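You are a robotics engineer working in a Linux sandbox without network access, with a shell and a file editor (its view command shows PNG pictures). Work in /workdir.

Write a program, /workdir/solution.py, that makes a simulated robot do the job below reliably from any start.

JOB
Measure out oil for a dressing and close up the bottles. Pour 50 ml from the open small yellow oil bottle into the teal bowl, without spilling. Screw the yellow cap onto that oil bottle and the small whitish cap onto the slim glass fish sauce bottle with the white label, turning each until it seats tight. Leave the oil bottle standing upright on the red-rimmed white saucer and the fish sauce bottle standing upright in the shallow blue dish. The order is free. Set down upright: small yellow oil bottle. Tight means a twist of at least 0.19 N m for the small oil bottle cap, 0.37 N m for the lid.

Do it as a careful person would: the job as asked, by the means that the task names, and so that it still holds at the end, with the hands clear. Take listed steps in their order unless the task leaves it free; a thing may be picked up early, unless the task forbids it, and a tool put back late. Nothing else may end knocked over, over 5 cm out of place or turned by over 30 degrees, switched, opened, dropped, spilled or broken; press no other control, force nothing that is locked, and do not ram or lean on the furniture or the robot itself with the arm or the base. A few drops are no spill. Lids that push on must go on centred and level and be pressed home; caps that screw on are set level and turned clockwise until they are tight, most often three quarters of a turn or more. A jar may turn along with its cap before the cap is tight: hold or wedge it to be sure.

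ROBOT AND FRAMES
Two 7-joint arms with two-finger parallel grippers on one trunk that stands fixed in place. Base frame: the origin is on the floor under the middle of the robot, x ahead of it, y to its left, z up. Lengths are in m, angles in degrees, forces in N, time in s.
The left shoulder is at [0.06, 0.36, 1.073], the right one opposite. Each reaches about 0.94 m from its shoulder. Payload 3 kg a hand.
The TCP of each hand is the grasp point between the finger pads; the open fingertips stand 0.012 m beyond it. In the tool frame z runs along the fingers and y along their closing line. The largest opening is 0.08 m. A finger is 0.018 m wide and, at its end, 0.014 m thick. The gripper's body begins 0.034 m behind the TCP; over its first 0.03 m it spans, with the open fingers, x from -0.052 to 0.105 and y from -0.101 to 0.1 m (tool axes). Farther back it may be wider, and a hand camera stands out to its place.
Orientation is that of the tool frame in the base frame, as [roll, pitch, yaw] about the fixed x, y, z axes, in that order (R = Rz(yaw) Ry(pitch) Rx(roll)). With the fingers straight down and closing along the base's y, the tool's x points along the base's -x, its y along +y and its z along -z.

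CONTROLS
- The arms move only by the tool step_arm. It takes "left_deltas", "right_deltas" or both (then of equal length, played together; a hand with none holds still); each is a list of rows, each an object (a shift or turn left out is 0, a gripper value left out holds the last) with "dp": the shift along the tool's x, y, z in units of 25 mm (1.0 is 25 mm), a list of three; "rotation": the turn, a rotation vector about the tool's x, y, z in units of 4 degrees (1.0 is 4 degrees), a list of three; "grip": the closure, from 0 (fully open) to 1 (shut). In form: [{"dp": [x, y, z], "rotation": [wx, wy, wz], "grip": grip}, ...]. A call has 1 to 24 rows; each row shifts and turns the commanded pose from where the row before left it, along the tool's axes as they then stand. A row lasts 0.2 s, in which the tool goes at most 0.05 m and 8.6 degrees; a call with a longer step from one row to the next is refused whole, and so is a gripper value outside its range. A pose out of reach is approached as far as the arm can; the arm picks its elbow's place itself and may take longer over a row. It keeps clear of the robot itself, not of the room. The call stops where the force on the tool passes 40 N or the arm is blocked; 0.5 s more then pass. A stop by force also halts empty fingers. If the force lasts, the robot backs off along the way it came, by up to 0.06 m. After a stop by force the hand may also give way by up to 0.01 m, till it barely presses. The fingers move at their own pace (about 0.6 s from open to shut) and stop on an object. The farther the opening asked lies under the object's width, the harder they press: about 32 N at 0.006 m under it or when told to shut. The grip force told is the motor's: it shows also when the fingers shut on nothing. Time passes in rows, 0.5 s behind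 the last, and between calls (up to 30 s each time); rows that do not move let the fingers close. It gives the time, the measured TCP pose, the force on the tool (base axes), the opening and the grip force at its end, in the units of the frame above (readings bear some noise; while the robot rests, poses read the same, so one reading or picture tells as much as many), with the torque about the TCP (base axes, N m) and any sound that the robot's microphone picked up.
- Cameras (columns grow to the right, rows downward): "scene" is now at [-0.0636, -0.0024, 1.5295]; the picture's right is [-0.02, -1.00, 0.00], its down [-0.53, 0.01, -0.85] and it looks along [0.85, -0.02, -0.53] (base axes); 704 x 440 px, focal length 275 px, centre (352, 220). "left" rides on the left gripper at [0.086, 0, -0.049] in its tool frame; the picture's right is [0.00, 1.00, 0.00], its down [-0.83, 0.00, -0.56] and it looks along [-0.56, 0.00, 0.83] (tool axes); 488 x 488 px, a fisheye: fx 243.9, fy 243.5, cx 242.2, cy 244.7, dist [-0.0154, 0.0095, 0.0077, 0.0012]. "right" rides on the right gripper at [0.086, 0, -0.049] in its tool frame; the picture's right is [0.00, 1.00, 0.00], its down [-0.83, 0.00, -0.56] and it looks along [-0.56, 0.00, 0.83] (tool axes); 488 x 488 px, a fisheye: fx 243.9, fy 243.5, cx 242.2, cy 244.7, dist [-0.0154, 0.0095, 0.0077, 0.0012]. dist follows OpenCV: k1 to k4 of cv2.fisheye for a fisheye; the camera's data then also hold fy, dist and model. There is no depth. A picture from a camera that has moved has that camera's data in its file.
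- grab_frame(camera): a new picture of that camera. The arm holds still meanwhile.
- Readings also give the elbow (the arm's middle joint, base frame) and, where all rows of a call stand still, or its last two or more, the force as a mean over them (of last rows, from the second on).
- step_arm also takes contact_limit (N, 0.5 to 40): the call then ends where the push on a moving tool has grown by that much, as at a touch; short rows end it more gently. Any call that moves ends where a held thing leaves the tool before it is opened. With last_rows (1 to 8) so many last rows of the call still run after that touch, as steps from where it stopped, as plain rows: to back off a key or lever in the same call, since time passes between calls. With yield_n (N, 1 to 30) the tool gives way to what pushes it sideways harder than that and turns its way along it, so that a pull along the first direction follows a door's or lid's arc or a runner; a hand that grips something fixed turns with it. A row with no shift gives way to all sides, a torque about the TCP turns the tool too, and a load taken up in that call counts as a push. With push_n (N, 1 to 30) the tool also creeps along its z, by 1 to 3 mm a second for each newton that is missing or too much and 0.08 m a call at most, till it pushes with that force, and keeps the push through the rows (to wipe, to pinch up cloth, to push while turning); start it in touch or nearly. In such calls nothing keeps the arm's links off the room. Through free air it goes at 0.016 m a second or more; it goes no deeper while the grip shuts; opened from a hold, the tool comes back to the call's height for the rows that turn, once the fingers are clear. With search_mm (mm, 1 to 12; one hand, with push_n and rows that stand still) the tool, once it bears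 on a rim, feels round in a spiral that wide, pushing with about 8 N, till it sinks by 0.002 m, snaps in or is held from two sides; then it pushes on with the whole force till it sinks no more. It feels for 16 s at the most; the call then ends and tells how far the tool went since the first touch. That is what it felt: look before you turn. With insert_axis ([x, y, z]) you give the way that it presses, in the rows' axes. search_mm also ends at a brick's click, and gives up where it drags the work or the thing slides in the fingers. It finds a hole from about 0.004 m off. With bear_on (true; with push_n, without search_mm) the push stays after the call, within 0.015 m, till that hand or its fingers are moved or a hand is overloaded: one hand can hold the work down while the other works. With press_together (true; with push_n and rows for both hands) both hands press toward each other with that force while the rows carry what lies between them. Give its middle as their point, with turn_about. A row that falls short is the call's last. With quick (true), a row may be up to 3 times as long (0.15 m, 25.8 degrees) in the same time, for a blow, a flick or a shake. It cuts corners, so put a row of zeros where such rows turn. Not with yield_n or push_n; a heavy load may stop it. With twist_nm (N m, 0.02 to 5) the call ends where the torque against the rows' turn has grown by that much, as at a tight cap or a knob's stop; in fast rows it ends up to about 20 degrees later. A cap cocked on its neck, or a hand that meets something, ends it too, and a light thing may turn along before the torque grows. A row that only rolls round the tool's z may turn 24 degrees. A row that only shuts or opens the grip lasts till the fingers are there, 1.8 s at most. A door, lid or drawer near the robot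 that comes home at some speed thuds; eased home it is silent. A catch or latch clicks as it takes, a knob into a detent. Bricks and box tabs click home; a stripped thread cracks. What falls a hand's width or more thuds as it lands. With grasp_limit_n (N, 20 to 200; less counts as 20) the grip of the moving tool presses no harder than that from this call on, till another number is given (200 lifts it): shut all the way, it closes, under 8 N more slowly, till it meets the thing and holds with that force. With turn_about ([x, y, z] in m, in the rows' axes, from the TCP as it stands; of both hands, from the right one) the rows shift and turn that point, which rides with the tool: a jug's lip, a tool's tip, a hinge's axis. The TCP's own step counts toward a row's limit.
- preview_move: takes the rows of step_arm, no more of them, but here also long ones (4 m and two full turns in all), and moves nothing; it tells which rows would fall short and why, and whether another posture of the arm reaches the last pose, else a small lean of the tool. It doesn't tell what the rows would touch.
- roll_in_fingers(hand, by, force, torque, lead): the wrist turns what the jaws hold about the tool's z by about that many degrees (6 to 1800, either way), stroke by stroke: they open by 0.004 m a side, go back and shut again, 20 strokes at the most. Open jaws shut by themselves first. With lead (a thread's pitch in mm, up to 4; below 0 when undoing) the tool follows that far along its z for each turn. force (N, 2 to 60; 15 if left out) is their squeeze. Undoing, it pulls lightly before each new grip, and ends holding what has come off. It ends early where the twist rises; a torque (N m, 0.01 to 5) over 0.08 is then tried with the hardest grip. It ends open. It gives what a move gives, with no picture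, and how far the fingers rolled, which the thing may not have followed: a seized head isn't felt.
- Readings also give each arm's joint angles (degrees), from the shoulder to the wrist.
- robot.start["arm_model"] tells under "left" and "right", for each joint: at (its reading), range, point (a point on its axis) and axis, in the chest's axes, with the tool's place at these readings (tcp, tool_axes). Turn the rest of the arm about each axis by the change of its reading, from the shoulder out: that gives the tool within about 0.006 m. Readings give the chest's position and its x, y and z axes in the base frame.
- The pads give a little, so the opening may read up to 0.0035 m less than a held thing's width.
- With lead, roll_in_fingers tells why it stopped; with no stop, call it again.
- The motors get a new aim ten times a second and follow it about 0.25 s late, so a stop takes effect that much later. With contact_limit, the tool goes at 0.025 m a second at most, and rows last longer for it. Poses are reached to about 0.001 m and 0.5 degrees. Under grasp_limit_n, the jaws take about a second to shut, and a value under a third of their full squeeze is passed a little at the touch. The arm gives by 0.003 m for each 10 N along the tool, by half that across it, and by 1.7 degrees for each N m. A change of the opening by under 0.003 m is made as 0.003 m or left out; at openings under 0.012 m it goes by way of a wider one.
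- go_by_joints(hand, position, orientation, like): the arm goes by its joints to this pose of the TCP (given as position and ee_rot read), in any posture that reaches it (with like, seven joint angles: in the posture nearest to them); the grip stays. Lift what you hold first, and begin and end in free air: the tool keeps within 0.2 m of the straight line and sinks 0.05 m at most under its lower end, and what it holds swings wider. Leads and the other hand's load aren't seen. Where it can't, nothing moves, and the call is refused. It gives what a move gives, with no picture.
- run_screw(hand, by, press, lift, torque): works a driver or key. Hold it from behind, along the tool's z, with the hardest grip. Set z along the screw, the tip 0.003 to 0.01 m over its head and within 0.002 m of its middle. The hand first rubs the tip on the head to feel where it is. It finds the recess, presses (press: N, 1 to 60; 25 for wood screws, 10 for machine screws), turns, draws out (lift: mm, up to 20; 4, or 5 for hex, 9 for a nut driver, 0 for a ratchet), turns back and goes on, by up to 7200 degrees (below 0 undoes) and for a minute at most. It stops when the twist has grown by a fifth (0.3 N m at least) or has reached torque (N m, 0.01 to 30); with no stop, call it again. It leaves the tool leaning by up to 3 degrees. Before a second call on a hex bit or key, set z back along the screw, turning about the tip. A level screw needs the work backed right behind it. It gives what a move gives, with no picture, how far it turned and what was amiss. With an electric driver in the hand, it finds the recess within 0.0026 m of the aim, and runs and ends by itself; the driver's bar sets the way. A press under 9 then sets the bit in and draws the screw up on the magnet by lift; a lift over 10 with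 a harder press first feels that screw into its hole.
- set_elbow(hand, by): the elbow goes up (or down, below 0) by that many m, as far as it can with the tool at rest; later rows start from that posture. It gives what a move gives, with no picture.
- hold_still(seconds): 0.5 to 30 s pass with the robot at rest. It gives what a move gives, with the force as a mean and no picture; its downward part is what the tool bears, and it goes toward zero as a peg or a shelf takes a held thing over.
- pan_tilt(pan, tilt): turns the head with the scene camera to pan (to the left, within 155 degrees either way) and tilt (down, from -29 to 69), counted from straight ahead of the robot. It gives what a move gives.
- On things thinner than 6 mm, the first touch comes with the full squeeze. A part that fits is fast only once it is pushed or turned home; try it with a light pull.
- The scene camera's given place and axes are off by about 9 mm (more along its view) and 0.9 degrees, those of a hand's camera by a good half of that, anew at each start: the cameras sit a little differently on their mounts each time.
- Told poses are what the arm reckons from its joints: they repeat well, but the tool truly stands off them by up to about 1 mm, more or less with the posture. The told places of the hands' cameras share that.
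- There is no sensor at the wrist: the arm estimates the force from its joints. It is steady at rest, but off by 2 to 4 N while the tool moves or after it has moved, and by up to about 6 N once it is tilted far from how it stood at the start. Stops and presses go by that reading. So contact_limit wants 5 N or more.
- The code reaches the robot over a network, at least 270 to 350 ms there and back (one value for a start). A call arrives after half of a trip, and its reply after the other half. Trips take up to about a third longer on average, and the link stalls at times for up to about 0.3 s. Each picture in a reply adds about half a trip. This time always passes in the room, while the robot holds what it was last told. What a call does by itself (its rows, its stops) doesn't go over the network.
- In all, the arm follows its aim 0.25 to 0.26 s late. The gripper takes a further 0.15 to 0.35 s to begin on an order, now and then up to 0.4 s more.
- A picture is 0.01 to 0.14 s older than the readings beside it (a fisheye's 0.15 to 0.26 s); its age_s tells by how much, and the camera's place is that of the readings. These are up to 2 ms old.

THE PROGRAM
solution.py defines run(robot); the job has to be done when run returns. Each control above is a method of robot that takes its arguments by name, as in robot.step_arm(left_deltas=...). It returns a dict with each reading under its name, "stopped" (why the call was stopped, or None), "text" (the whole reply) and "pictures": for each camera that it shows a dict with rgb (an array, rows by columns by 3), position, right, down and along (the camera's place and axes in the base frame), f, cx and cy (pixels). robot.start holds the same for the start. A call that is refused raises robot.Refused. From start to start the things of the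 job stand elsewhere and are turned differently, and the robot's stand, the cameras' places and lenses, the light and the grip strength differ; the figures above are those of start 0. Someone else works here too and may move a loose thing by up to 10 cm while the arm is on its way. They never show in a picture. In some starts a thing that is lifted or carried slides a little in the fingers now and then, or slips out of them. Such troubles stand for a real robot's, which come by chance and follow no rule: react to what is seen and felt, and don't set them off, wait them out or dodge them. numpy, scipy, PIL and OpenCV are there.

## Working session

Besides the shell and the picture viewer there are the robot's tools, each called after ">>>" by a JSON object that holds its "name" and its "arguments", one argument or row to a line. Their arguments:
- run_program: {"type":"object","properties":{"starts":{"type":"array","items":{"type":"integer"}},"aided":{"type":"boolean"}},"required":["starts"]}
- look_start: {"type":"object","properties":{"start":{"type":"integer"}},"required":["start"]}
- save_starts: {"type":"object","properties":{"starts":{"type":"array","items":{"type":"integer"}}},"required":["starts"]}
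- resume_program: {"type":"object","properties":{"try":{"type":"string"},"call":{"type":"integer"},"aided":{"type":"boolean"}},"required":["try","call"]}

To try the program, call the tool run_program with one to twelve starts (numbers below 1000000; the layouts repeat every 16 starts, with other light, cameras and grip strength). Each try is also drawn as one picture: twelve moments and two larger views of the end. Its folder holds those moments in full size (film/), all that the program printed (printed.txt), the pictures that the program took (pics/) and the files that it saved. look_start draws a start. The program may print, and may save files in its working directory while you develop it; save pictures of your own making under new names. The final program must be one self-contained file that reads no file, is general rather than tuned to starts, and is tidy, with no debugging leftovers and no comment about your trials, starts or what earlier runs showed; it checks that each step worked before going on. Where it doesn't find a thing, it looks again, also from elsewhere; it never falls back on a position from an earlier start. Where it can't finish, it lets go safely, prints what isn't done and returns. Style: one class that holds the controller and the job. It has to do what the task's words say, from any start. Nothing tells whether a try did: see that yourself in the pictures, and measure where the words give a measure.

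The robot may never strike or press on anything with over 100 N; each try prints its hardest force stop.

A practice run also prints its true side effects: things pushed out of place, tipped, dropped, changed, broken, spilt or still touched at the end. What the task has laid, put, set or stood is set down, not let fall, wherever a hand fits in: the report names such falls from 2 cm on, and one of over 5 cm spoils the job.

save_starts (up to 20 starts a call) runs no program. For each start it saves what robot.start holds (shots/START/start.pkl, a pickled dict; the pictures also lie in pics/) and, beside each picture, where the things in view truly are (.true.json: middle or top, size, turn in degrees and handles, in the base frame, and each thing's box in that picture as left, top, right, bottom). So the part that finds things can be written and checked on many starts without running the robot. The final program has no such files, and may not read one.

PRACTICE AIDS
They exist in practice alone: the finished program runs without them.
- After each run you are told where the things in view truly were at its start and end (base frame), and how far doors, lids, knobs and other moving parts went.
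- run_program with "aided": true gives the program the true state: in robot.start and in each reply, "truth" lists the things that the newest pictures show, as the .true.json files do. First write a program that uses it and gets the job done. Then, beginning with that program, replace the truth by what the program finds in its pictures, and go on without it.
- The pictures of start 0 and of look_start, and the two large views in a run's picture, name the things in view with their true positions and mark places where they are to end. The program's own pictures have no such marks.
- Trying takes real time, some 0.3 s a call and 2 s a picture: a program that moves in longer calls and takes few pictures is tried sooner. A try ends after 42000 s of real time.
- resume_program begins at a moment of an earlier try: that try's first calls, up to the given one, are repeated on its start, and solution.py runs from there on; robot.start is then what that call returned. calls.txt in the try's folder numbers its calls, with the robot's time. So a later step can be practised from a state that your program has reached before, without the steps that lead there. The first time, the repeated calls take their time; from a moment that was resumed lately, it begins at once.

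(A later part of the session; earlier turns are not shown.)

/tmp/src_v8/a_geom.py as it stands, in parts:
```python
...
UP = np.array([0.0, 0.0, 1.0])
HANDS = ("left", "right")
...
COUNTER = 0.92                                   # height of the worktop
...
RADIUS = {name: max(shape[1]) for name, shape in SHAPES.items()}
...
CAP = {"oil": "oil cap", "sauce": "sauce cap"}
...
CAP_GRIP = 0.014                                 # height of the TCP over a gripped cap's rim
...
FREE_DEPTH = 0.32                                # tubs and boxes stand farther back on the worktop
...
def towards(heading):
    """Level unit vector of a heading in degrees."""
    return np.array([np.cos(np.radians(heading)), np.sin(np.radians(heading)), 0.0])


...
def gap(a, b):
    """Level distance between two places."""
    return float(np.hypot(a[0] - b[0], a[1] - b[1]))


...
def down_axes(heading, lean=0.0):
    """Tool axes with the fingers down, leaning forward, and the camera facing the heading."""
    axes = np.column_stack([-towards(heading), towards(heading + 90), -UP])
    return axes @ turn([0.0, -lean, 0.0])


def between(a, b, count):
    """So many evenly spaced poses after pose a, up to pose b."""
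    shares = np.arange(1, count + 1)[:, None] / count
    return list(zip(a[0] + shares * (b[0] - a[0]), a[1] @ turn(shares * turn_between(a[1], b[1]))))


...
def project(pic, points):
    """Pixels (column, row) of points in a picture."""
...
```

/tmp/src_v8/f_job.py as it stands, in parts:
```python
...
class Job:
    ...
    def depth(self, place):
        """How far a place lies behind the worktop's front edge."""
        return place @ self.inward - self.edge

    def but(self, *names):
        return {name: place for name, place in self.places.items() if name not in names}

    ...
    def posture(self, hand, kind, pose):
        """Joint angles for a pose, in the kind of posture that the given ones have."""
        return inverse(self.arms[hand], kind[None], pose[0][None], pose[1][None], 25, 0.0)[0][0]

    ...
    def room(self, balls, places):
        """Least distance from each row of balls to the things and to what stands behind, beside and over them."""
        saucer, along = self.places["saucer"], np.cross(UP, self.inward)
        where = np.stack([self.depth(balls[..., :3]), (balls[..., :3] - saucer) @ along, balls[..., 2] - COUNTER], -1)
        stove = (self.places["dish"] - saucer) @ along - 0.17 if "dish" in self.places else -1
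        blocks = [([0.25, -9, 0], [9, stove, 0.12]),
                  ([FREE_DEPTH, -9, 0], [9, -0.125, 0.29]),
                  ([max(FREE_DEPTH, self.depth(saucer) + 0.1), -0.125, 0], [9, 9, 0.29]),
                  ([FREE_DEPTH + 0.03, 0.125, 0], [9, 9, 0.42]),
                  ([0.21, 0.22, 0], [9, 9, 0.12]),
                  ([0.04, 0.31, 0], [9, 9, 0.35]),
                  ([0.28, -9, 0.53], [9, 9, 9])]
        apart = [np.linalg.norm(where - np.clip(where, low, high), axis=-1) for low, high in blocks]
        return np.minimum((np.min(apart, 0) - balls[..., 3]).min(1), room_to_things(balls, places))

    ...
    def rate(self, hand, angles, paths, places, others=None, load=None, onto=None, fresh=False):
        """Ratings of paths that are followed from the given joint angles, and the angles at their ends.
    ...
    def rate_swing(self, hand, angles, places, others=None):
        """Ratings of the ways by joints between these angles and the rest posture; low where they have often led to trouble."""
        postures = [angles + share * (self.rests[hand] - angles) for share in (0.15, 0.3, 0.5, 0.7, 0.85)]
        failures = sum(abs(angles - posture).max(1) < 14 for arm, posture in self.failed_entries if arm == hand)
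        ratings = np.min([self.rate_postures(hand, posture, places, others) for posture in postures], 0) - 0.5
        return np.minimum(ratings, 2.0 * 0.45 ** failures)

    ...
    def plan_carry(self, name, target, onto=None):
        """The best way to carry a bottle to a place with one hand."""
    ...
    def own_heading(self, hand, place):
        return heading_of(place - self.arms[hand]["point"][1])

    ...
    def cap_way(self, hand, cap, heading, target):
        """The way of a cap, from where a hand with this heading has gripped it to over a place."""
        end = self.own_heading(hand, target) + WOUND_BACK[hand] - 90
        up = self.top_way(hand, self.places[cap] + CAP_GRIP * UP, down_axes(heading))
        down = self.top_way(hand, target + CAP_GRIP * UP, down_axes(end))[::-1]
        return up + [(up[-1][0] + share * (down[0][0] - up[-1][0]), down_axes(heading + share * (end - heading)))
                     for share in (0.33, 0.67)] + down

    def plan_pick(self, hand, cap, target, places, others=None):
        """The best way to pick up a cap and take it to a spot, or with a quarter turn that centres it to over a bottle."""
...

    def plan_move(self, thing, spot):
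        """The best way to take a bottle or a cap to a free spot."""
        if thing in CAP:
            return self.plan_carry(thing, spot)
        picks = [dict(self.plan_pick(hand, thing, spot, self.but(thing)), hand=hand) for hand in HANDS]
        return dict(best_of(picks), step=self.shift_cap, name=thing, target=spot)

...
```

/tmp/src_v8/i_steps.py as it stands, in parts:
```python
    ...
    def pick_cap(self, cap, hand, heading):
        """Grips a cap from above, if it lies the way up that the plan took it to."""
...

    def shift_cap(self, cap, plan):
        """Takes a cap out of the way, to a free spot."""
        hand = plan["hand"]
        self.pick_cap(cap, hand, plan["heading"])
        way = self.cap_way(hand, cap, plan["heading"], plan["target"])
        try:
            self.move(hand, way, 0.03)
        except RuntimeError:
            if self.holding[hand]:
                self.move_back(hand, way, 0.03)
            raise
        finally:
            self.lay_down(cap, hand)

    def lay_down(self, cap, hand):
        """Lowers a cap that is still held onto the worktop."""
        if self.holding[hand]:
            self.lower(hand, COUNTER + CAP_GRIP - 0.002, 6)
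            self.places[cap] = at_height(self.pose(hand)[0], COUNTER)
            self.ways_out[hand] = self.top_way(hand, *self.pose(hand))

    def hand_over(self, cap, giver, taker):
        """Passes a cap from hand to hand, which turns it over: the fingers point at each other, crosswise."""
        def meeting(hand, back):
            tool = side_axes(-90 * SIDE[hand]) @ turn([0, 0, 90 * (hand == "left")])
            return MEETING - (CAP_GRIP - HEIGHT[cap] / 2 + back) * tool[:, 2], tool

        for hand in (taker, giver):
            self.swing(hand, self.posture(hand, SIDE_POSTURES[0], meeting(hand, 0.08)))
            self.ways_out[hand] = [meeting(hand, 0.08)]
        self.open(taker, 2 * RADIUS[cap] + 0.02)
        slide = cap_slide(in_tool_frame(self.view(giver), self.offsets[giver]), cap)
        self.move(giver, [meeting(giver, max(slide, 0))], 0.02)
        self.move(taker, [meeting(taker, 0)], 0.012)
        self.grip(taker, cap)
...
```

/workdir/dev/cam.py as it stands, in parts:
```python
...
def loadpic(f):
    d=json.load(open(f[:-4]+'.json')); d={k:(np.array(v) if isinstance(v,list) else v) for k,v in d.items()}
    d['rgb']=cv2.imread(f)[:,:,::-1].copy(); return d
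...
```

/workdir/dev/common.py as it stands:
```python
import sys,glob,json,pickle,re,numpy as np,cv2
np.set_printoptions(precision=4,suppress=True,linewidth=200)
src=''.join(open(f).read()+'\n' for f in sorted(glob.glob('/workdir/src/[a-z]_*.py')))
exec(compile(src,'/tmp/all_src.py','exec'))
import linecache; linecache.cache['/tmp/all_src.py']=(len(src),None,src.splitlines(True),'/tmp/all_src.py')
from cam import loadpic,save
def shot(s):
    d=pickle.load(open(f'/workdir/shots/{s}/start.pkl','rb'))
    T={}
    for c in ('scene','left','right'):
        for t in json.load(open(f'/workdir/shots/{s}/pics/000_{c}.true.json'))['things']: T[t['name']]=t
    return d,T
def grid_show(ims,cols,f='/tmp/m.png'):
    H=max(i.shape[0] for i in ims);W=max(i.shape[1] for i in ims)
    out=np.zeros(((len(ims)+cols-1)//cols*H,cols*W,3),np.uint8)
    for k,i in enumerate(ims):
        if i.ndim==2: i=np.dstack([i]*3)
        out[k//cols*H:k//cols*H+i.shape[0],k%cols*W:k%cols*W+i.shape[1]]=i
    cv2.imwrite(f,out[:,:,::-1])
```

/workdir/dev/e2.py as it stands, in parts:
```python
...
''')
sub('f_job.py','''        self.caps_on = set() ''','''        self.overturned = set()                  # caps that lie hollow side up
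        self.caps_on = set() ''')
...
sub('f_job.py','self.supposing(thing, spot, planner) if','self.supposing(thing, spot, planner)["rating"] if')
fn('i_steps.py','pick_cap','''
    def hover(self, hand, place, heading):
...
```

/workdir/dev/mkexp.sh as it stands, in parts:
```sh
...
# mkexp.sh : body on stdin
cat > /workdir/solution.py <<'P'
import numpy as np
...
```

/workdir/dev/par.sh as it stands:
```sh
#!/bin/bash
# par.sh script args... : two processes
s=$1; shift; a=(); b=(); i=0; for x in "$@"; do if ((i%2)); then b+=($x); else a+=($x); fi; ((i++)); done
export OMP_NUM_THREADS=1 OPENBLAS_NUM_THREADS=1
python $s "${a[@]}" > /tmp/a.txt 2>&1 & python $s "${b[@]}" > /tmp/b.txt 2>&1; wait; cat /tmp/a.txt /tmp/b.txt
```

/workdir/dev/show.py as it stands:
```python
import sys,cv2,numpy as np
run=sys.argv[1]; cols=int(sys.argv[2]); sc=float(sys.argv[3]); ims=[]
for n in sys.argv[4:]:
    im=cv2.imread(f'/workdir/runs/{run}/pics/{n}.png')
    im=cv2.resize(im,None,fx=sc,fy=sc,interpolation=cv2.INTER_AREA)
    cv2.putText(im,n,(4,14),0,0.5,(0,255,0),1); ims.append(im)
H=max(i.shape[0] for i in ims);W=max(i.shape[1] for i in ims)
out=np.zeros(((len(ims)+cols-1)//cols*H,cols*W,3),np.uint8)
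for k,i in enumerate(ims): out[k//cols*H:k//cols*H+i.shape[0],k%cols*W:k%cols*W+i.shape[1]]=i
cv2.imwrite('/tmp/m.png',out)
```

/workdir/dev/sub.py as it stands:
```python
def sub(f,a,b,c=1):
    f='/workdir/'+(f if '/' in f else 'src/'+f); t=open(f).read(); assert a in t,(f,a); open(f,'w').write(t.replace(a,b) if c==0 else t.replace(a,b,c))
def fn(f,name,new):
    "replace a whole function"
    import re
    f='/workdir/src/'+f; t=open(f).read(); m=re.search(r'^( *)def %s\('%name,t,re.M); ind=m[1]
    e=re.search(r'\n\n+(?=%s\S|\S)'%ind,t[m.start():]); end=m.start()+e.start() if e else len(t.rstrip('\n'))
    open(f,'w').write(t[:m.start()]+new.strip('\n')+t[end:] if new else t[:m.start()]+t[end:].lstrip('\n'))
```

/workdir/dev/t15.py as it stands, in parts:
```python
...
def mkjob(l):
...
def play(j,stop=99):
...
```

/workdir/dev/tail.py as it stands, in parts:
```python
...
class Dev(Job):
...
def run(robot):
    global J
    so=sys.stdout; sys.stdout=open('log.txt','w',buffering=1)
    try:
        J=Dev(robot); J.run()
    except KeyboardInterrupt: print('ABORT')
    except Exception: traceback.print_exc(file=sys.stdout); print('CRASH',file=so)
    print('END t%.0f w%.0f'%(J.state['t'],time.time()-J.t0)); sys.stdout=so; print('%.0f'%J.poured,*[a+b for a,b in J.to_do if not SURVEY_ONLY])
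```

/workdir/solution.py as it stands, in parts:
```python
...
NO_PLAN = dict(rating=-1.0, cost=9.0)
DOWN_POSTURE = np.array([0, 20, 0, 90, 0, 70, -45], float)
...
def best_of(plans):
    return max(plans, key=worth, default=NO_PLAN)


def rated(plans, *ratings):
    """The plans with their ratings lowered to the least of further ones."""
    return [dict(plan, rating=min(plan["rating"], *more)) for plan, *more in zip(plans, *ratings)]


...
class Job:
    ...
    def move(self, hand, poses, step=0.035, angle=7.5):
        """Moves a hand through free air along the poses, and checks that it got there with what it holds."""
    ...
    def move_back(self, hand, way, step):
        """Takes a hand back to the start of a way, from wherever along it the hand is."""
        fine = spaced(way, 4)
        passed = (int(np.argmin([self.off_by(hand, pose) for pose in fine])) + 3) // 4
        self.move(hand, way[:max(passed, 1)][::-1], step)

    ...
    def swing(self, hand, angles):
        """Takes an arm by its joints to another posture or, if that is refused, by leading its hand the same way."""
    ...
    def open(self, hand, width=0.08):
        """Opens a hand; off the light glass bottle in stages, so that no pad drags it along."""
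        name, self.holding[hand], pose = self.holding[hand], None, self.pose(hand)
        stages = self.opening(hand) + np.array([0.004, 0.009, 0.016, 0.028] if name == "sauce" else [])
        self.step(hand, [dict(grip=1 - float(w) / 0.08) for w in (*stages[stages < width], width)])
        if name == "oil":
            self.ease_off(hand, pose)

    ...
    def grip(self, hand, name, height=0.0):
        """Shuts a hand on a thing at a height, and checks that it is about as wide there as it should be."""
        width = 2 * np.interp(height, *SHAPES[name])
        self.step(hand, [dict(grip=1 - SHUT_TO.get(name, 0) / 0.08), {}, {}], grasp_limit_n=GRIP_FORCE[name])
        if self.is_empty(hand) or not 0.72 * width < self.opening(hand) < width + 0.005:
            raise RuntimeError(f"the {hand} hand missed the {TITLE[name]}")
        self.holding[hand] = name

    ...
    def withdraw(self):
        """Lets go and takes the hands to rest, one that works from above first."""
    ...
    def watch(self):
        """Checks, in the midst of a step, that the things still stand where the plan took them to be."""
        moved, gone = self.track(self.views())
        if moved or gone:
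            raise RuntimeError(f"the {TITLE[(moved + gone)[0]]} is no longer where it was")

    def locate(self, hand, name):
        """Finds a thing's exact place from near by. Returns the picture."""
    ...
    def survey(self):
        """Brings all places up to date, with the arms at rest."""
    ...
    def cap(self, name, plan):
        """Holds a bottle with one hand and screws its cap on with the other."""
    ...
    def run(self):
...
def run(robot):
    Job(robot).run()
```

View /workdir/runs/048_start812/film.png

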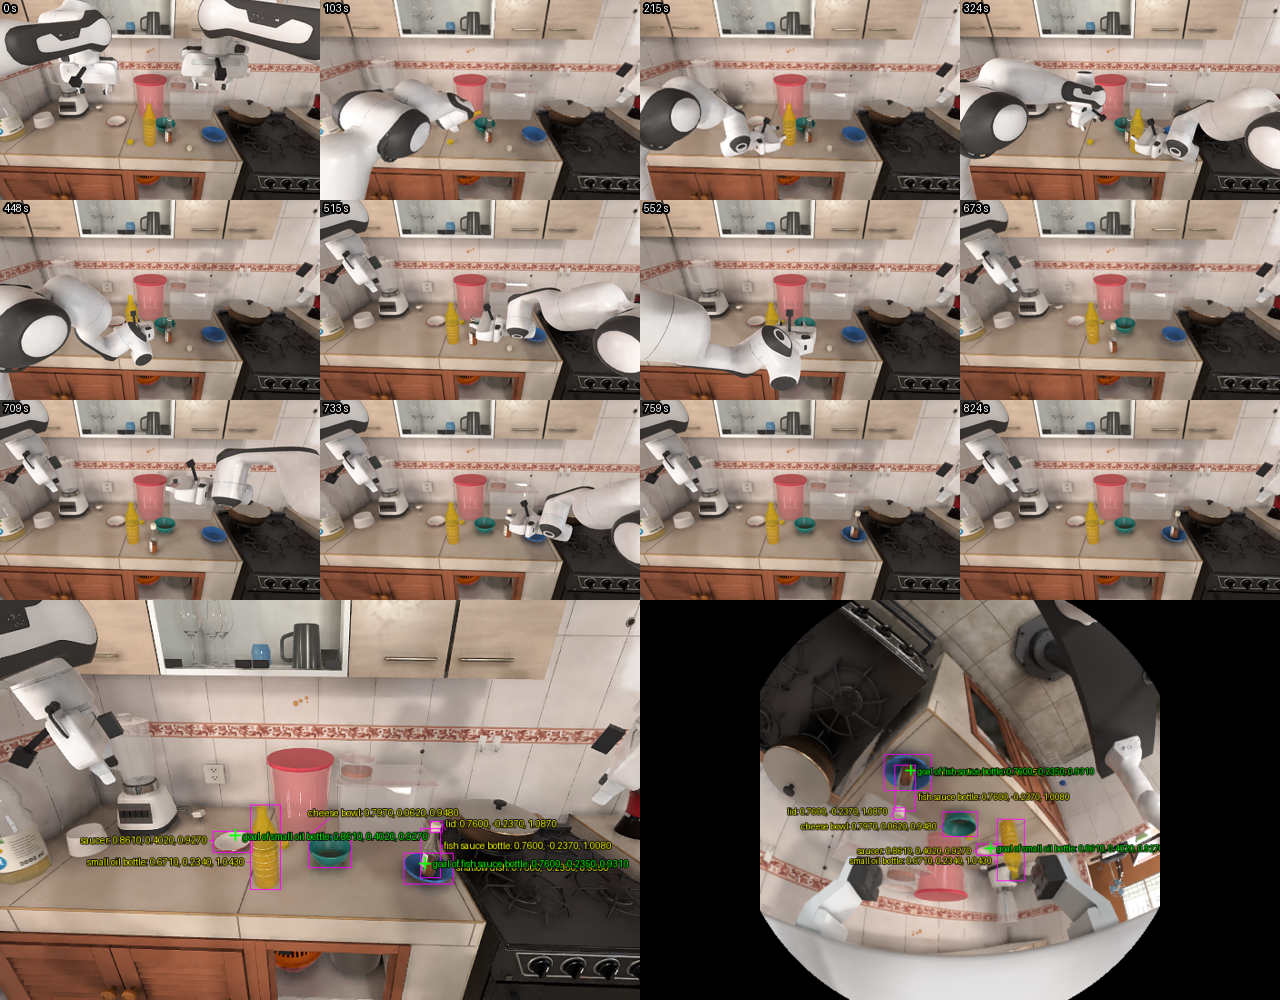

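```bash
cd /workdir; ls runs/048_start812/pics | grep png | sed 's/.png//; s/_scene/s/; s/_left/l/; s/_right/r/' | tr '\n' ' '
```

```text
000l 000r 000s 001l 002r 006l 007r 008s 011s 012l 013r 015s 016l 017r 019s 020l 021r 023s 024l 025r 026l 028l 031l 034l 037s 038r 039l 049l 054s 055l 056r 059s 060l 061r 063s 064l 065r 067s 068l 069r 071s 072l 073r 074l 076l 079l 083l 085s 086r 087l 089s 090r 091l 094s 095r 096l 108l 111l 114l 117l 119s 120r 121l 123s 124r 125l 127s 128r 129l 140l 143l 145l 149l 151s 152r 153l 155s 156r 157l 159s 160r 161l 172l 175l 178s 179l 180r 182s 183l 184r 186s 187l 188r 190s 191l 192r 194s 195l 196r 197l 199l 202l 204s 205r 206l 208s 209r 210l 212s 213r 214l 220l 224l 227s 228l 229r 231s 232l 233r 235s 236l 237r 239s 240l 241r 243s 244l 245r 246r 248r 252s 253l 255s 256l 257l 259l 274r 278s 279l 280r 282l 284l 287r 289r 294s 295l 296r 298s 299l 300r 302s 303l 304r 306s 307l 308r 309l 311l 314l 316s 317r 318l 320s 321r 322l 324s 325r 326l 332l 335l 338s 339l 340r 342s 343l 344r 346s 347l 348r 350s 351l 352r 354s 355l 356r 357r 359r 363s 364l 366s 367l 369s 370l 377r 380s 381l 382r 384s 385l 386r 388s 389l 390r 392s 393l 394r 396s 397l 398r 399l 401l 405s 406r 408s 409r 410r 412r 421r 423r 429r 455s 456l 457r 459s 460l 461r 463s 464l 465r 467s 468l 469r 471s 472l 473r 474r 478s 479l 480r 482s 483l 484r 486s 487l 488r 490s 491l 492r 493r 495r 499s 500l 502s 503l 505s 506l 512r 515s 516l 517r 518s 519l 520r 521s 522l 523r 
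```

```bash
cd /workdir/dev; python show.py 048_start812 3 0.9 278_scene 282_left 284_left 287_right 289_right 294_scene
```

```text
(no output)
```

View /tmp/m.png

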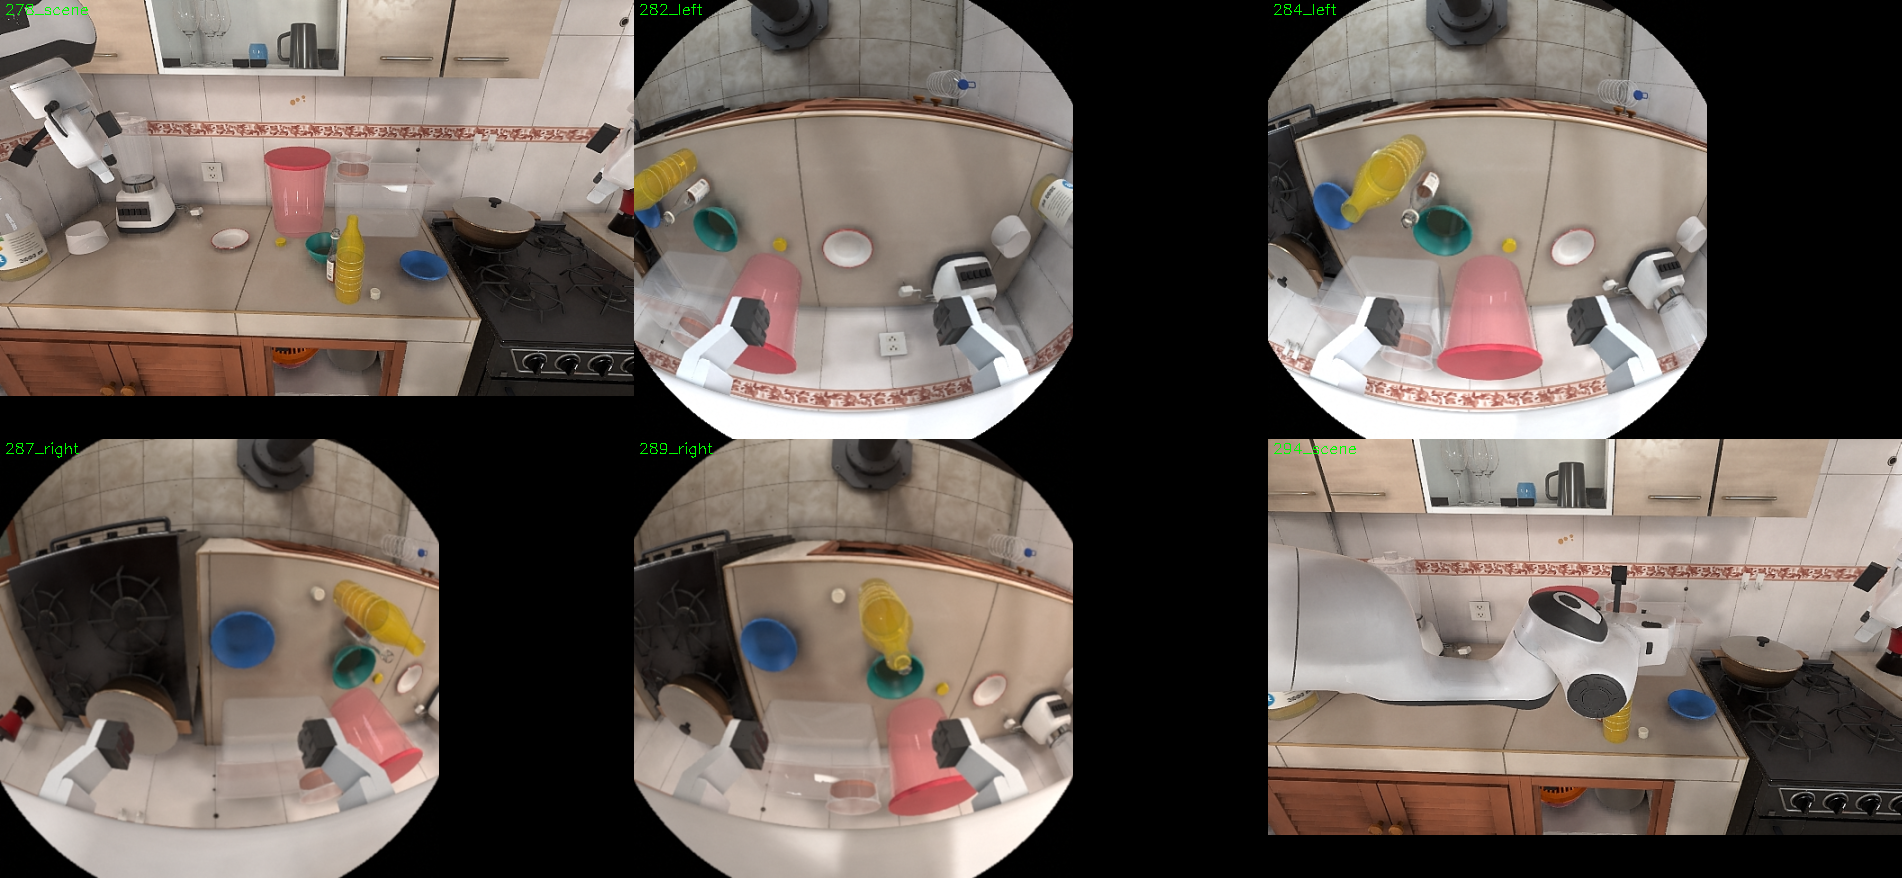

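```bash
cd /workdir/dev; python - <<'E'
from t15 import *
from cam import project
j=mkjob(12); side=np.cross(UP,j.inward); s0=j.places['saucer']@side
ims=[]
for n in ('282_left','284_left','289_right'):
    p=loadpic(f'/workdir/runs/048_start812/pics/{n}.png')
    dd,ss=np.meshgrid(np.arange(0.6,-0.02,-0.00125),np.arange(0.2,-0.75,-0.00125),indexing='ij')
    X=(j.edge+dd[...,None])*j.inward+(s0+ss[...,None])*side+COUNTER*UP
    uv=project(p,X).astype(np.float32); im=cv2.remap(p['rgb'],uv[...,0],uv[...,1],cv2.INTER_CUBIC)
    for d in (0,.1,.2,.3,.35,.4,.5):
        y=int((0.6-d)/0.00125); im[y,::4]=(0,0,255); cv2.putText(im,str(d),(0,y),0,.4,(0,0,255))
    ims.append(im)
grid_show(ims,2)
print(j.arms['left']['point'][1],j.edge,j.inward)
E
sed -n 110,190p ../src/a_geom.py; grep -n "def hollowness" -A22 ../src/*.py
```

```text
[0.0597 0.36   1.0728] 0.5599848540806767 [0.9977 0.0675 0.    ]
    """So many evenly spaced poses after pose a, up to pose b."""
    shares = np.arange(1, count + 1)[:, None] / count
    return list(zip(a[0] + shares * (b[0] - a[0]), a[1] @ turn(shares * turn_between(a[1], b[1]))))


def spaced(poses, count):
    """A path through the poses with each leg cut into so many pieces."""
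    return poses[:1] + [pose for a, b in zip(poses, poses[1:]) for pose in between(a, b, count)]


# ---------------------------------------------------------------- pictures

def project(pic, points):
    """Pixels (column, row) of points in a picture."""
    v = (np.asarray(points) - pic["position"]) @ pic["axes"].T
    x, y, z = v[..., 0], v[..., 1], v[..., 2]
    if "dist" in pic:
        r = np.hypot(x, y) + 1e-12
        angle = np.arctan2(r, z)
        k, a2 = pic["dist"], angle * angle
        scale = angle * (1 + a2 * (k[0] + a2 * (k[1] + a2 * (k[2] + a2 * k[3])))) / r
    else:
        scale = 1 / np.maximum(z, 1e-3)
    return np.stack([pic["cx"] + pic["f"] * x * scale, pic["cy"] + pic.get("fy", pic["f"]) * y * scale], -1)


def sample(layer, pixels):
    """Values of a one-channel image at pixels; 0 outside."""
    return map_coordinates(layer, [pixels[..., 1], pixels[..., 0]], order=1)


def in_tool_frame(raw, offset=np.zeros(3)):
    """A hand camera's picture with its place given in the tool frame."""
    return dict(raw, position=CAMERA_AT + offset, axes=CAMERA_AXES)


def camera_offset(raw, opening):
    """How far a hand camera sits off its nominal place, from the edges of the black finger pads.

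    Returns the offset in the tool frame and the contrast found along those edges.
    """
    pic = in_tool_frame(raw)
    light = cv2.GaussianBlur(np.log(raw["rgb"].mean(2) + 10), (0, 0), 0.8)
    run = np.linspace(0.002, 0.015, 12)[:, None]
    corner = np.array([0.009, opening / 2 + 0.0092, -0.006])
    edges = np.vstack([corner + run * [0, 0.01, 1], corner + run * [-1, -0.045, 0]])
    outward = np.repeat([[0, 0.0008, 0], [0, 0.0006, -0.0006]], len(run), 0)
    edges, outward = (np.vstack([a, a * [1, -1, 1]]) for a in (edges, outward))

    def contrast(shifts):
        shifts = np.atleast_2d(shifts)[:, None]
        points = edges - shifts[..., :3] + np.cross(shifts[..., 3:] * 10 * CAMERA_AXES[2], edges)
        step = sample(light, project(pic, points + outward)) - sample(light, project(pic, points - outward))
        return step.mean(1)

    span = np.arange(-0.014, 0.0141, 0.001)
    grid = np.stack(np.meshgrid(span, span, 2.2 * span), -1).reshape(-1, 3) @ np.c_[CAMERA_AXES, np.zeros(3)]
    best = descend(lambda x: -contrast(x)[0], grid[contrast(grid).argmax()], 0.0006)
    return best[:3], float(contrast(best)[0])


def descend(cost, start, step):
    """Local minimum of a cost near start."""
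    start = np.asarray(start, float)
    simplex = start + np.vstack([np.zeros(len(start)), np.diag(np.broadcast_to(step, start.shape))])
    options = dict(initial_simplex=simplex, xatol=2e-5, fatol=1e-4)
    return minimize(cost, start, method="Nelder-Mead", options=options).x


def placed(raw, offset=None):
    """A picture with its axes as a matrix and its place corrected by a tool-frame offset."""
    axes = Rotation.from_matrix(np.array([raw["right"], raw["down"], raw["along"]])).as_matrix()
    position = np.array(raw["position"], float)
    if offset is not None:
        position += axes.T @ CAMERA_AXES @ offset
    return dict(raw, position=position, axes=axes)
../src/c_find.py:224:def hollowness(pic, cap, foot):
../src/c_find.py-225-    """How much darker than its rim a cap is in the middle of its upper end."""
../src/c_find.py-226-    around = np.arange(0, 360, 10)
../src/c_find.py-227-    dark = [np.median(sample(pic["dark"], project(pic, ring(foot + HEIGHT[cap] * UP, share * RADIUS[cap], around)[0])))
../src/c_find.py-228-            for share in (0.3, 0.5, 0.65, 0.82, 0.86, 0.9, 0.94)]
../src/c_find.py-229-    return float(np.mean(dark[:3]) - min(dark[3:]))
../src/c_find.py-230-
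../src/c_find.py-231-
../src/c_find.py-232-def find_edge(pics, behind):
../src/c_find.py-233-    """The worktop's front edge, before the given places: its inward direction and its distance."""
../src/c_find.py-234-    middle = np.mean(behind, 0)
../src/c_find.py-235-    offsets, sideways = np.arange(-0.42, 0, 0.003), np.linspace(-0.3, 0.3, 41)
../src/c_find.py-236-
../src/c_find.py-237-    def strength(heading):
../src/c_find.py-238-        line = middle + offsets[:, None, None] * towards(heading) + sideways[:, None] * towards(heading + 90)
../src/c_find.py-239-        rows = []
../src/c_find.py-240-        for pic in pics:
../src/c_find.py-241-            pixels = project(pic, line)
../src/c_find.py-242-            seen = sample(pic["shown"], pixels) > 0.9
../src/c_find.py-243-            colour = np.stack([sample(pic["light"], pixels), 3 * sample(pic["yellow"], pixels)])
../src/c_find.py-244-            step = (np.roll(colour, 1, 1) - np.roll(colour, -1, 1)) * (np.roll(seen, 1, 0) & np.roll(seen, -1, 0))
../src/c_find.py-245-            rows.append(np.linalg.norm(np.clip(step, -0.3, 0.3).mean(2), axis=0))
../src/c_find.py-246-        total = np.mean([cv2.dilate(row[:, None], np.ones((3, 1)))[:, 0] for row in rows], 0)
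```

View /tmp/m.png

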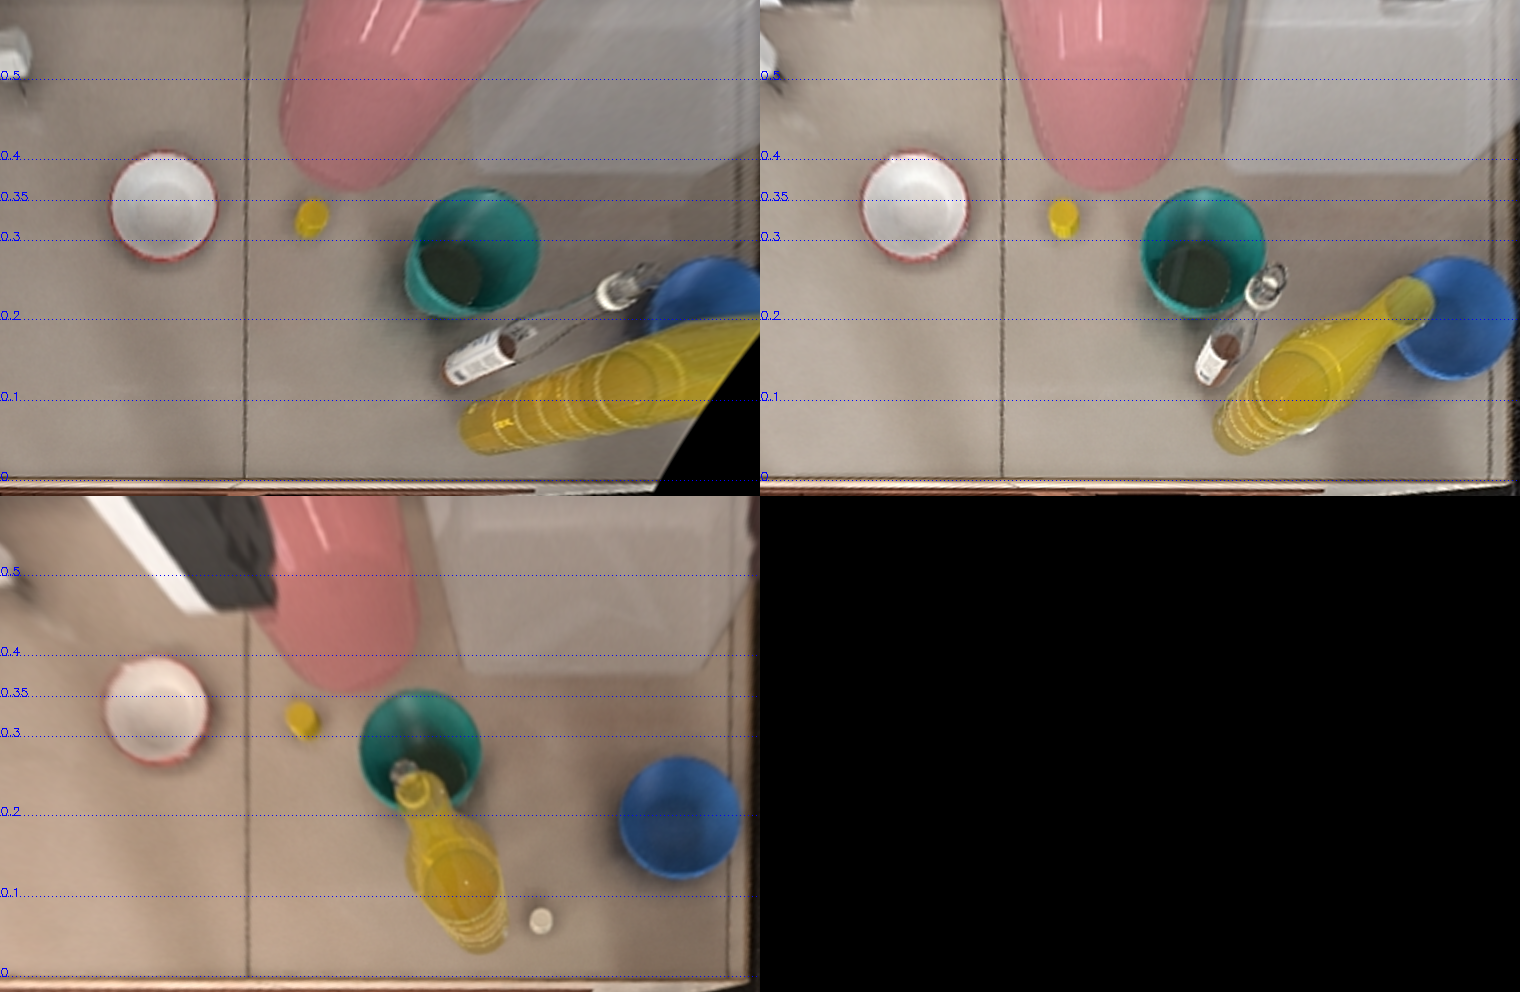

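```bash
cd /workdir; grep -l "cap slipped out" runs/*/printed.txt runs/*/log.txt 2>/dev/null | tr '\n' ' '; echo; ls -d runs/0[34]* | wc -l; cd dev; cat > t18.py <<'E'
from t15 import *
for l in map(int,sys.argv[1:]):
    j=mkjob(l); side=np.cross(UP,j.inward); cap='oil cap'; u0=j.places[cap]@side
    for n in ('oil','sauce','sauce cap'): del j.places[n]
    home=j.places[cap].copy(); print('layout',l,'cap depth %.2f'%j.depth(home))
    for d in np.arange(0.38,0.01,-0.03):
        row=''
        for s in np.arange(0.24,-0.5,-0.04):
            p=(j.edge+d)*j.inward+(u0+s)*side+COUNTER*UP
            if any(gap(p,q)<RADIUS[k]+RADIUS[cap]-0.01 for k,q in j.but(cap).items()): row+=' #'; continue
            j.places[cap]=p
            r=max(j.plan_pick(h,cap,p,j.but(cap))['rating'] for h in HANDS)
            row+=' .' if r<=0 else ' %d'%min(9,10*r)
        print('%.2f'%d,row,flush=True)
E
time ./par.sh t18.py 12 0 5 10
```

```text
runs/043_start506/printed.txt runs/047_start705/printed.txt runs/048_start812/printed.txt runs/013_start4/log.txt runs/019_start13/log.txt runs/021_start203/log.txt runs/021_start211/log.txt runs/021_start219/log.txt runs/041_start413/log.txt runs/046_start612/log.txt 
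86
layout 12 cap depth 0.11
0.38  . . # # . . . . . . . . . . . . . . .
0.35  . # # # # . . . . . . . . . . . . . .
0.32  . # # # # . . . . . . . . . . . . . .
0.29  2 # # # # . . . . . # # # . . . . . .
0.26  6 4 # # 0 4 3 1 . . # # # . . . . 2 2
0.23  9 7 7 7 8 9 9 4 1 . # # # . 1 7 3 # #
0.20  9 9 9 9 9 9 9 9 4 . # # # . 7 8 6 # #
0.17  9 9 9 9 9 9 9 9 8 . . # . 1 9 9 7 # #
0.14  9 9 9 9 9 9 9 9 9 5 0 . 1 7 9 9 8 # #
0.11  9 9 9 9 9 9 9 9 9 9 8 7 9 9 9 9 8 7 #
0.08  9 9 9 9 9 9 9 9 9 9 9 9 9 9 9 9 9 8 8
0.05  9 9 9 9 9 9 9 9 9 9 9 9 9 9 9 9 9 9 9
0.02  9 9 9 9 9 9 9 9 9 9 9 9 9 9 9 9 9 9 9
layout 5 cap depth 0.10
0.38  . . . . . . . . . . . . . . . . . . .
0.35  . . . . . . . . . . . . . . . . . . .
0.32  . . . . . . . . . . . . . . . . . . .
0.29  . . . . . . . # # . . . . . . . # # .
0.26  . . . . . . . # # # . . . . . # # # #
0.23  . . . . . . . # # # . . 0 6 0 # # # #
0.20  7 8 8 8 8 3 . # # # . 7 8 9 8 # # # #
0.17  8 9 9 9 9 6 . # # . 0 9 9 9 9 7 # # 6
0.14  9 9 9 9 9 9 3 . . . 5 9 9 9 9 8 8 8 8
0.11  9 9 9 9 9 9 9 5 4 7 9 9 9 9 9 9 9 9 9
0.08  9 9 9 9 9 9 9 9 9 9 9 9 9 9 9 9 9 9 9
0.05  9 9 9 9 9 9 9 9 9 9 9 9 9 9 9 9 9 9 9
0.02  9 9 9 9 9 9 9 9 9 9 9 9 9 9 9 9 9 9 9
layout 0 cap depth 0.11
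0.38  . . . . . . . . . . . . . . . . . . .
0.35  . . . . . . . . . . . . . . . . . . .
0.32  . . . . . . . . . . . . . . . . . . .
0.29  . . . . . . . . . . # # # . . . . . .
0.26  . . . . . . . . . . # # # . . 3 3 2 2
0.23  8 8 8 8 8 8 8 3 . . # # # . 1 6 7 4 6
0.20  3 9 9 9 9 9 9 9 4 . # # # . 7 8 # # #
0.17  # 6 9 9 9 9 9 9 8 . . # . 1 8 7 # # #
0.14  # 4 9 9 9 9 9 9 9 5 0 . 1 7 8 7 # # #
0.11  # 5 9 9 9 9 9 9 9 9 7 7 9 9 8 8 # # #
0.08  # 9 9 9 9 9 9 9 9 9 9 9 9 9 9 8 4 # 3
0.05  9 9 9 9 9 9 9 9 9 9 9 9 9 9 9 9 8 8 8
0.02  9 9 9 9 9 9 9 9 9 9 9 9 9 9 9 9 9 9 9
layout 10 cap depth 0.10
0.38  # # . . . . . . . . . . . . . . . . .
0.35  # # . . . . . . . . . . . . . . . . .
0.32  # # . . . . . . . . . . . . . . . . .
0.29  # # . . . . . . . . . # # # . . . . .
0.26  . . . . . . . . . . . # # # . . 1 2 .
0.23  0 0 0 0 0 0 0 0 0 0 . # # # . . 4 6 2
0.20  9 9 9 9 9 9 9 9 9 8 . # # # . 2 5 7 8
0.17  9 9 9 9 9 9 9 9 9 9 2 . . . 0 7 6 8 5
0.14  9 9 9 9 9 9 9 9 9 9 8 3 0 1 6 9 8 3 #
0.11  9 9 9 9 9 9 9 9 9 9 9 9 8 9 9 9 6 # #
0.08  9 9 9 9 9 9 9 9 9 9 9 9 9 9 9 9 6 # #
0.05  9 9 9 9 9 9 9 9 9 9 9 9 9 9 9 9 7 # #
0.02  9 8 7 6 7 7 7 8 9 9 9 9 9 9 9 9 8 7 #
real	0m19.747s
user	0m37.605s
sys	0m0.702s
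```

```bash
cd /workdir/dev; cp ../solution.py /tmp/solution_v8.py; cat > /tmp/e4.py <<'E'
from sub import *
sub('a_geom.py','''def between(a, b, count):''','''def slant_way(foot, heading):
    """The way out of a slanting grip on a cap, which reaches farther back than one from straight above."""
    return [(foot + rise * UP - back * towards(heading), down_axes(heading, 25))
            for rise, back in ((CAP_GRIP + 0.003, 0), (0.045, 0.02), (0.13, 0.07), (0.31, 0.12))]


def between(a, b, count):''')
sub('f_job.py','''                  ([FREE_DEPTH, -9, 0], [9, -0.125, 0.29]),
''','''                  ([FREE_DEPTH + 0.03, -9, 0], [9, -0.125, 0.12]),
                  ([FREE_DEPTH, -9, 0.12], [9, -0.125, 0.29]),
''')
fn('f_job.py','plan_move','''
    def plan_fetch(self, hand, cap, spot):
        """The best way to bring a cap from far back to a spot, with slanting fingers."""
        source, places = self.places[cap], self.but(cap)
        headings = self.own_heading(hand, source) + np.arange(-60, 61, 10)
        ways, down = [slant_way(source, heading) for heading in headings], slant_way(spot, self.own_heading(hand, spot))[::-1]
        on_top, angles = self.rate(hand, DOWN_POSTURE, [way[-1:] for way in ways], places, fresh=True)
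        options = [dict(rating=0.5, cost=0.3, step=self.fetch_cap, hand=hand, heading=heading, down=down) for heading in headings]
        return best_of(rated(options, on_top, self.rate_swing(hand, angles, places),
                             self.rate(hand, angles, [way[::-1] + way[1:] + down for way in ways], places)[0]))

    def plan_move(self, thing, spot):
        """The best way to take a bottle or a cap to a free spot."""
        if thing in CAP:
            return self.plan_carry(thing, spot)
        picks = [dict(self.plan_pick(hand, thing, spot, self.but(thing)), step=self.shift_cap, hand=hand) for hand in HANDS]
        if best_of(picks)["rating"] < 0.2:
            picks += [self.plan_fetch(hand, thing, spot) for hand in HANDS]
        return dict(best_of(picks), name=thing, target=spot)
''')
fn('i_steps.py','shift_cap','''
    def shift_cap(self, cap, plan):
        """Takes a cap out of the way, to a free spot."""
        hand = plan["hand"]
        self.pick_cap(cap, hand, plan["heading"])
        self.bring_cap(cap, hand, self.cap_way(hand, cap, plan["heading"], plan["target"]))

    def fetch_cap(self, cap, plan):
        """Brings a cap from far back to a free spot, with slanting fingers."""
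        hand, way = plan["hand"], slant_way(self.places[cap], plan["heading"])
        self.swing(hand, self.posture(hand, DOWN_POSTURE, way[-1]))
        self.ways_out[hand] = way[1:]
        for stage in (2, 1):
            self.watch()
            self.move(hand, [way[stage]])
            self.locate(hand, cap)
            way = slant_way(self.places[cap], plan["heading"])
            self.ways_out[hand] = way[1:]
        self.open(hand, 2 * RADIUS[cap] + 0.02)
        self.move(hand, way[:1], 0.01)
        self.grip(hand, cap)
        self.bring_cap(cap, hand, way[1:] + plan["down"][:-1])

    def bring_cap(self, cap, hand, way):
        """Takes a gripped cap along a way and lays it down at the end or, after trouble, at the start."""
        try:
            self.move(hand, way, 0.03)
        except RuntimeError:
            if self.holding[hand]:
                self.move_back(hand, way, 0.03)
            raise
        finally:
            self.lay_down(cap, hand)
''')
E
PYTHONPATH=. python /tmp/e4.py; awk 'length>130' ../src/*.py
cat > t19.py <<'E'
from t15 import *
for l in map(int,sys.argv[1:]):
    j=mkjob(l); side=np.cross(UP,j.inward); cap='oil cap'; u0=j.places[cap]@side
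    for n in ('oil','sauce','sauce cap'): del j.places[n]
    home=j.places[cap].copy(); print('layout',l,'cap depth %.2f'%j.depth(home))
    for d in np.arange(0.35,0.12,-0.03):
        row=''
        for s in np.arange(0.24,-0.5,-0.04):
            p=(j.edge+d)*j.inward+(u0+s)*side+COUNTER*UP
            if any(gap(p,q)<RADIUS[k]+RADIUS[cap]-0.01 for k,q in j.but(cap).items()): row+=' #'; continue
            j.places[cap]=p
            r=best_of([j.plan_move(cap,t) for t in (home-0.03*j.inward,home-0.03*j.inward-0.3*side)])
            row+=' .' if r['rating']<=0 else '%s%d'%('f' if r['step']==j.fetch_cap else ' ',min(9,10*r['rating']))
        print('%.2f'%d,row,flush=True)
E
time ./par.sh t19.py 12 0 5 10
```

```text
layout 12 cap depth 0.11
0.35  . # # # # . . . . . . . . . . . . . .
0.32  . # # # # . . . . . . . . . . . . . .
0.29  2 # # # #f1f5f4 . . # # # . .f3f4f0 .
0.26  6 4 # #f5 4 3f5f3 . # # # .f1f4f0 2 3
0.23  9 7 7 7 8 9 9 4f5f1 # # #f2f5 7 3 # #
0.20  9 9 9 9 9 9 9 9 4f3 # # #f5 7 8 6 # #
0.17  9 9 9 9 9 9 9 9 8f5f1 #f2f5 9 9 7 # #
0.14  9 9 9 9 9 9 9 9 9 5f5f5f5 7 9 9 8 # #
layout 5 cap depth 0.10
0.35  . . . . . . . . . . . . . . . . . . .
0.32  . . . . . . . . . . . . . . . . . . .
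0.29 f2f2f5f5f2 . . # # . . .f4f5f0 . # # .
0.26 f4f5f5f5f5f0 . # # # .f2f5f5 . # # # #
0.23 f1f5f5f5f5f5 . # # #f2f5f5 6 0 # # # #
0.20  7 8 8 8 8 3f1 # # #f4 7 8 9 8 # # # #
0.17  8 9 9 9 9 6f5 # #f1f5 9 9 9 9 7 # # 6
0.14  9 9 9 9 9 9 3f5f4f5 5 9 9 9 9 8 8 8 8
layout 0 cap depth 0.11
0.35  . . . . . . . . . . . . . . . . . . .
0.32  . . . . . . . . . . . . . . . . . . .
0.29 f0f2f2f5f5f5f5f2 . . # # # . .f4f3 .f2
0.26 f4f5f5f5f5f5f5f5f1 . # # # . . 4 3 2 2
0.23  8 8 8 8 8 8 8 3f5f1 # # # . 1 6 7 4 6
0.20  3 9 9 9 9 9 9 9 4f2 # # #f2 7 8 # # #
0.17  # 6 9 9 9 9 9 9 8f5f1 #f2f5 8 7 # # #
0.14  # 4 9 9 9 9 9 9 9 5f5f5f5 7 8 7 # # #
layout 10 cap depth 0.10
0.35  # # . . . . . . . . . . . . . . . . .
0.32  # # . . . . . . . . . . . . . . . . .
0.29  # #f2f5f5f5f5f5f4 . . # # # . .f2f5f5
0.26 f3f5f5f5f5f5f5f5f5f3 . # # # . .f2 3f5
0.23 f5f5f5f5f5f5f5f5f5f5f3 # # # .f0 4 6 2
0.20  9 9 9 9 9 9 9 9 9 8f5 # # # . 2 5 7 8
0.17  9 9 9 9 9 9 9 9 9 9 2f3f1f2f5 7 6 8 5
0.14  9 9 9 9 9 9 9 9 9 9 8 3f5f5 6 9 8 3 #
real	0m38.291s
user	1m13.867s
sys	0m0.698s
```

```bash
cd /workdir/dev; PYTHONPATH=. python - <<'E'
from sub import *
sub('a_geom.py','(0.045, 0.02), (0.13, 0.07)','(0.045, 0.03), (0.13, 0.07)')
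E
cat > t20.py <<'E'
from t15 import *
for a in map(int,sys.argv[1:]):
    j=mkjob(12); side=np.cross(UP,j.inward); s0=j.places['saucer']@side; t0=time.time()
    at=lambda d,s:(j.edge+d)*j.inward+(s0+s)*side+COUNTER*UP
    j.places['oil cap']=at(a/1000,-0.183); j.places['oil']=at(0.067,-0.405); j.to_do.remove(('pour','oil')); j.at_hand=('cap','oil'); j.tries[('cap','oil')]=2
    print(a,play(j),'%.0fs'%(time.time()-t0),flush=True)
E
timeout 500 ./par.sh t20.py 318 290; cd ..; ./build.sh dev; python - <<'E'
t=open('/workdir/solution.py').read()
t=t.replace("J=Dev(robot); J.run()","J=Dev(robot); stage(J); J.run()")
t+='''

def stage(s):
    s.survey()
    side=np.cross(UP,s.inward); cap='oil cap' if s.places['saucer'][0]>0.8 else 'sauce cap'; name=cap.split()[0]
    best=NO_PLAN
    for d in (0.305,0.29,0.275):
        for k in np.arange(-0.2,0.21,0.025):
            p=s.places[cap]+(d-s.depth(s.places[cap]))*s.inward+k*side
            if all(gap(p,q)>RADIUS[n]+0.04 for n,q in s.but(cap).items()):
                best=best_of([best]+[dict(s.plan_fetch(h,cap,p),target=p) for h in HANDS])
        if best['rating']>0.25: break
    print('STAGE',cap,d,best['rating'],best['hand'],best['target'])
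    s.fetch_cap(cap,best); s.fallen.add(cap); s.missing.add(cap)
    s.to_do=[('cap',name),('stand','oil'),('stand','sauce')]
    s.tries[('stand','oil')]=s.tries[('stand','sauce')]=99
    f=s.fetch_cap
    def fetch_cap(c,p):
        f(c,p); s.withdraw(); s.survey(); raise KeyboardInterrupt
    s.fetch_cap=fetch_cap
'''
open('/workdir/solution.py','w').write(t)
E
```

```text
318 |MV o l .79|MV s r .79|cap s r .79|put s r 1.60|MV o l .22|MV oc l .22|MV o l 1.05|cap o l 1.10|put o l .72 226s
290 |MV o l .79|MV s r .79|cap s r .79|put s r 1.60|MV o l .31|MV oc l .31|cap o l 1.10|put o l .72 184s
1895 solution.py
```

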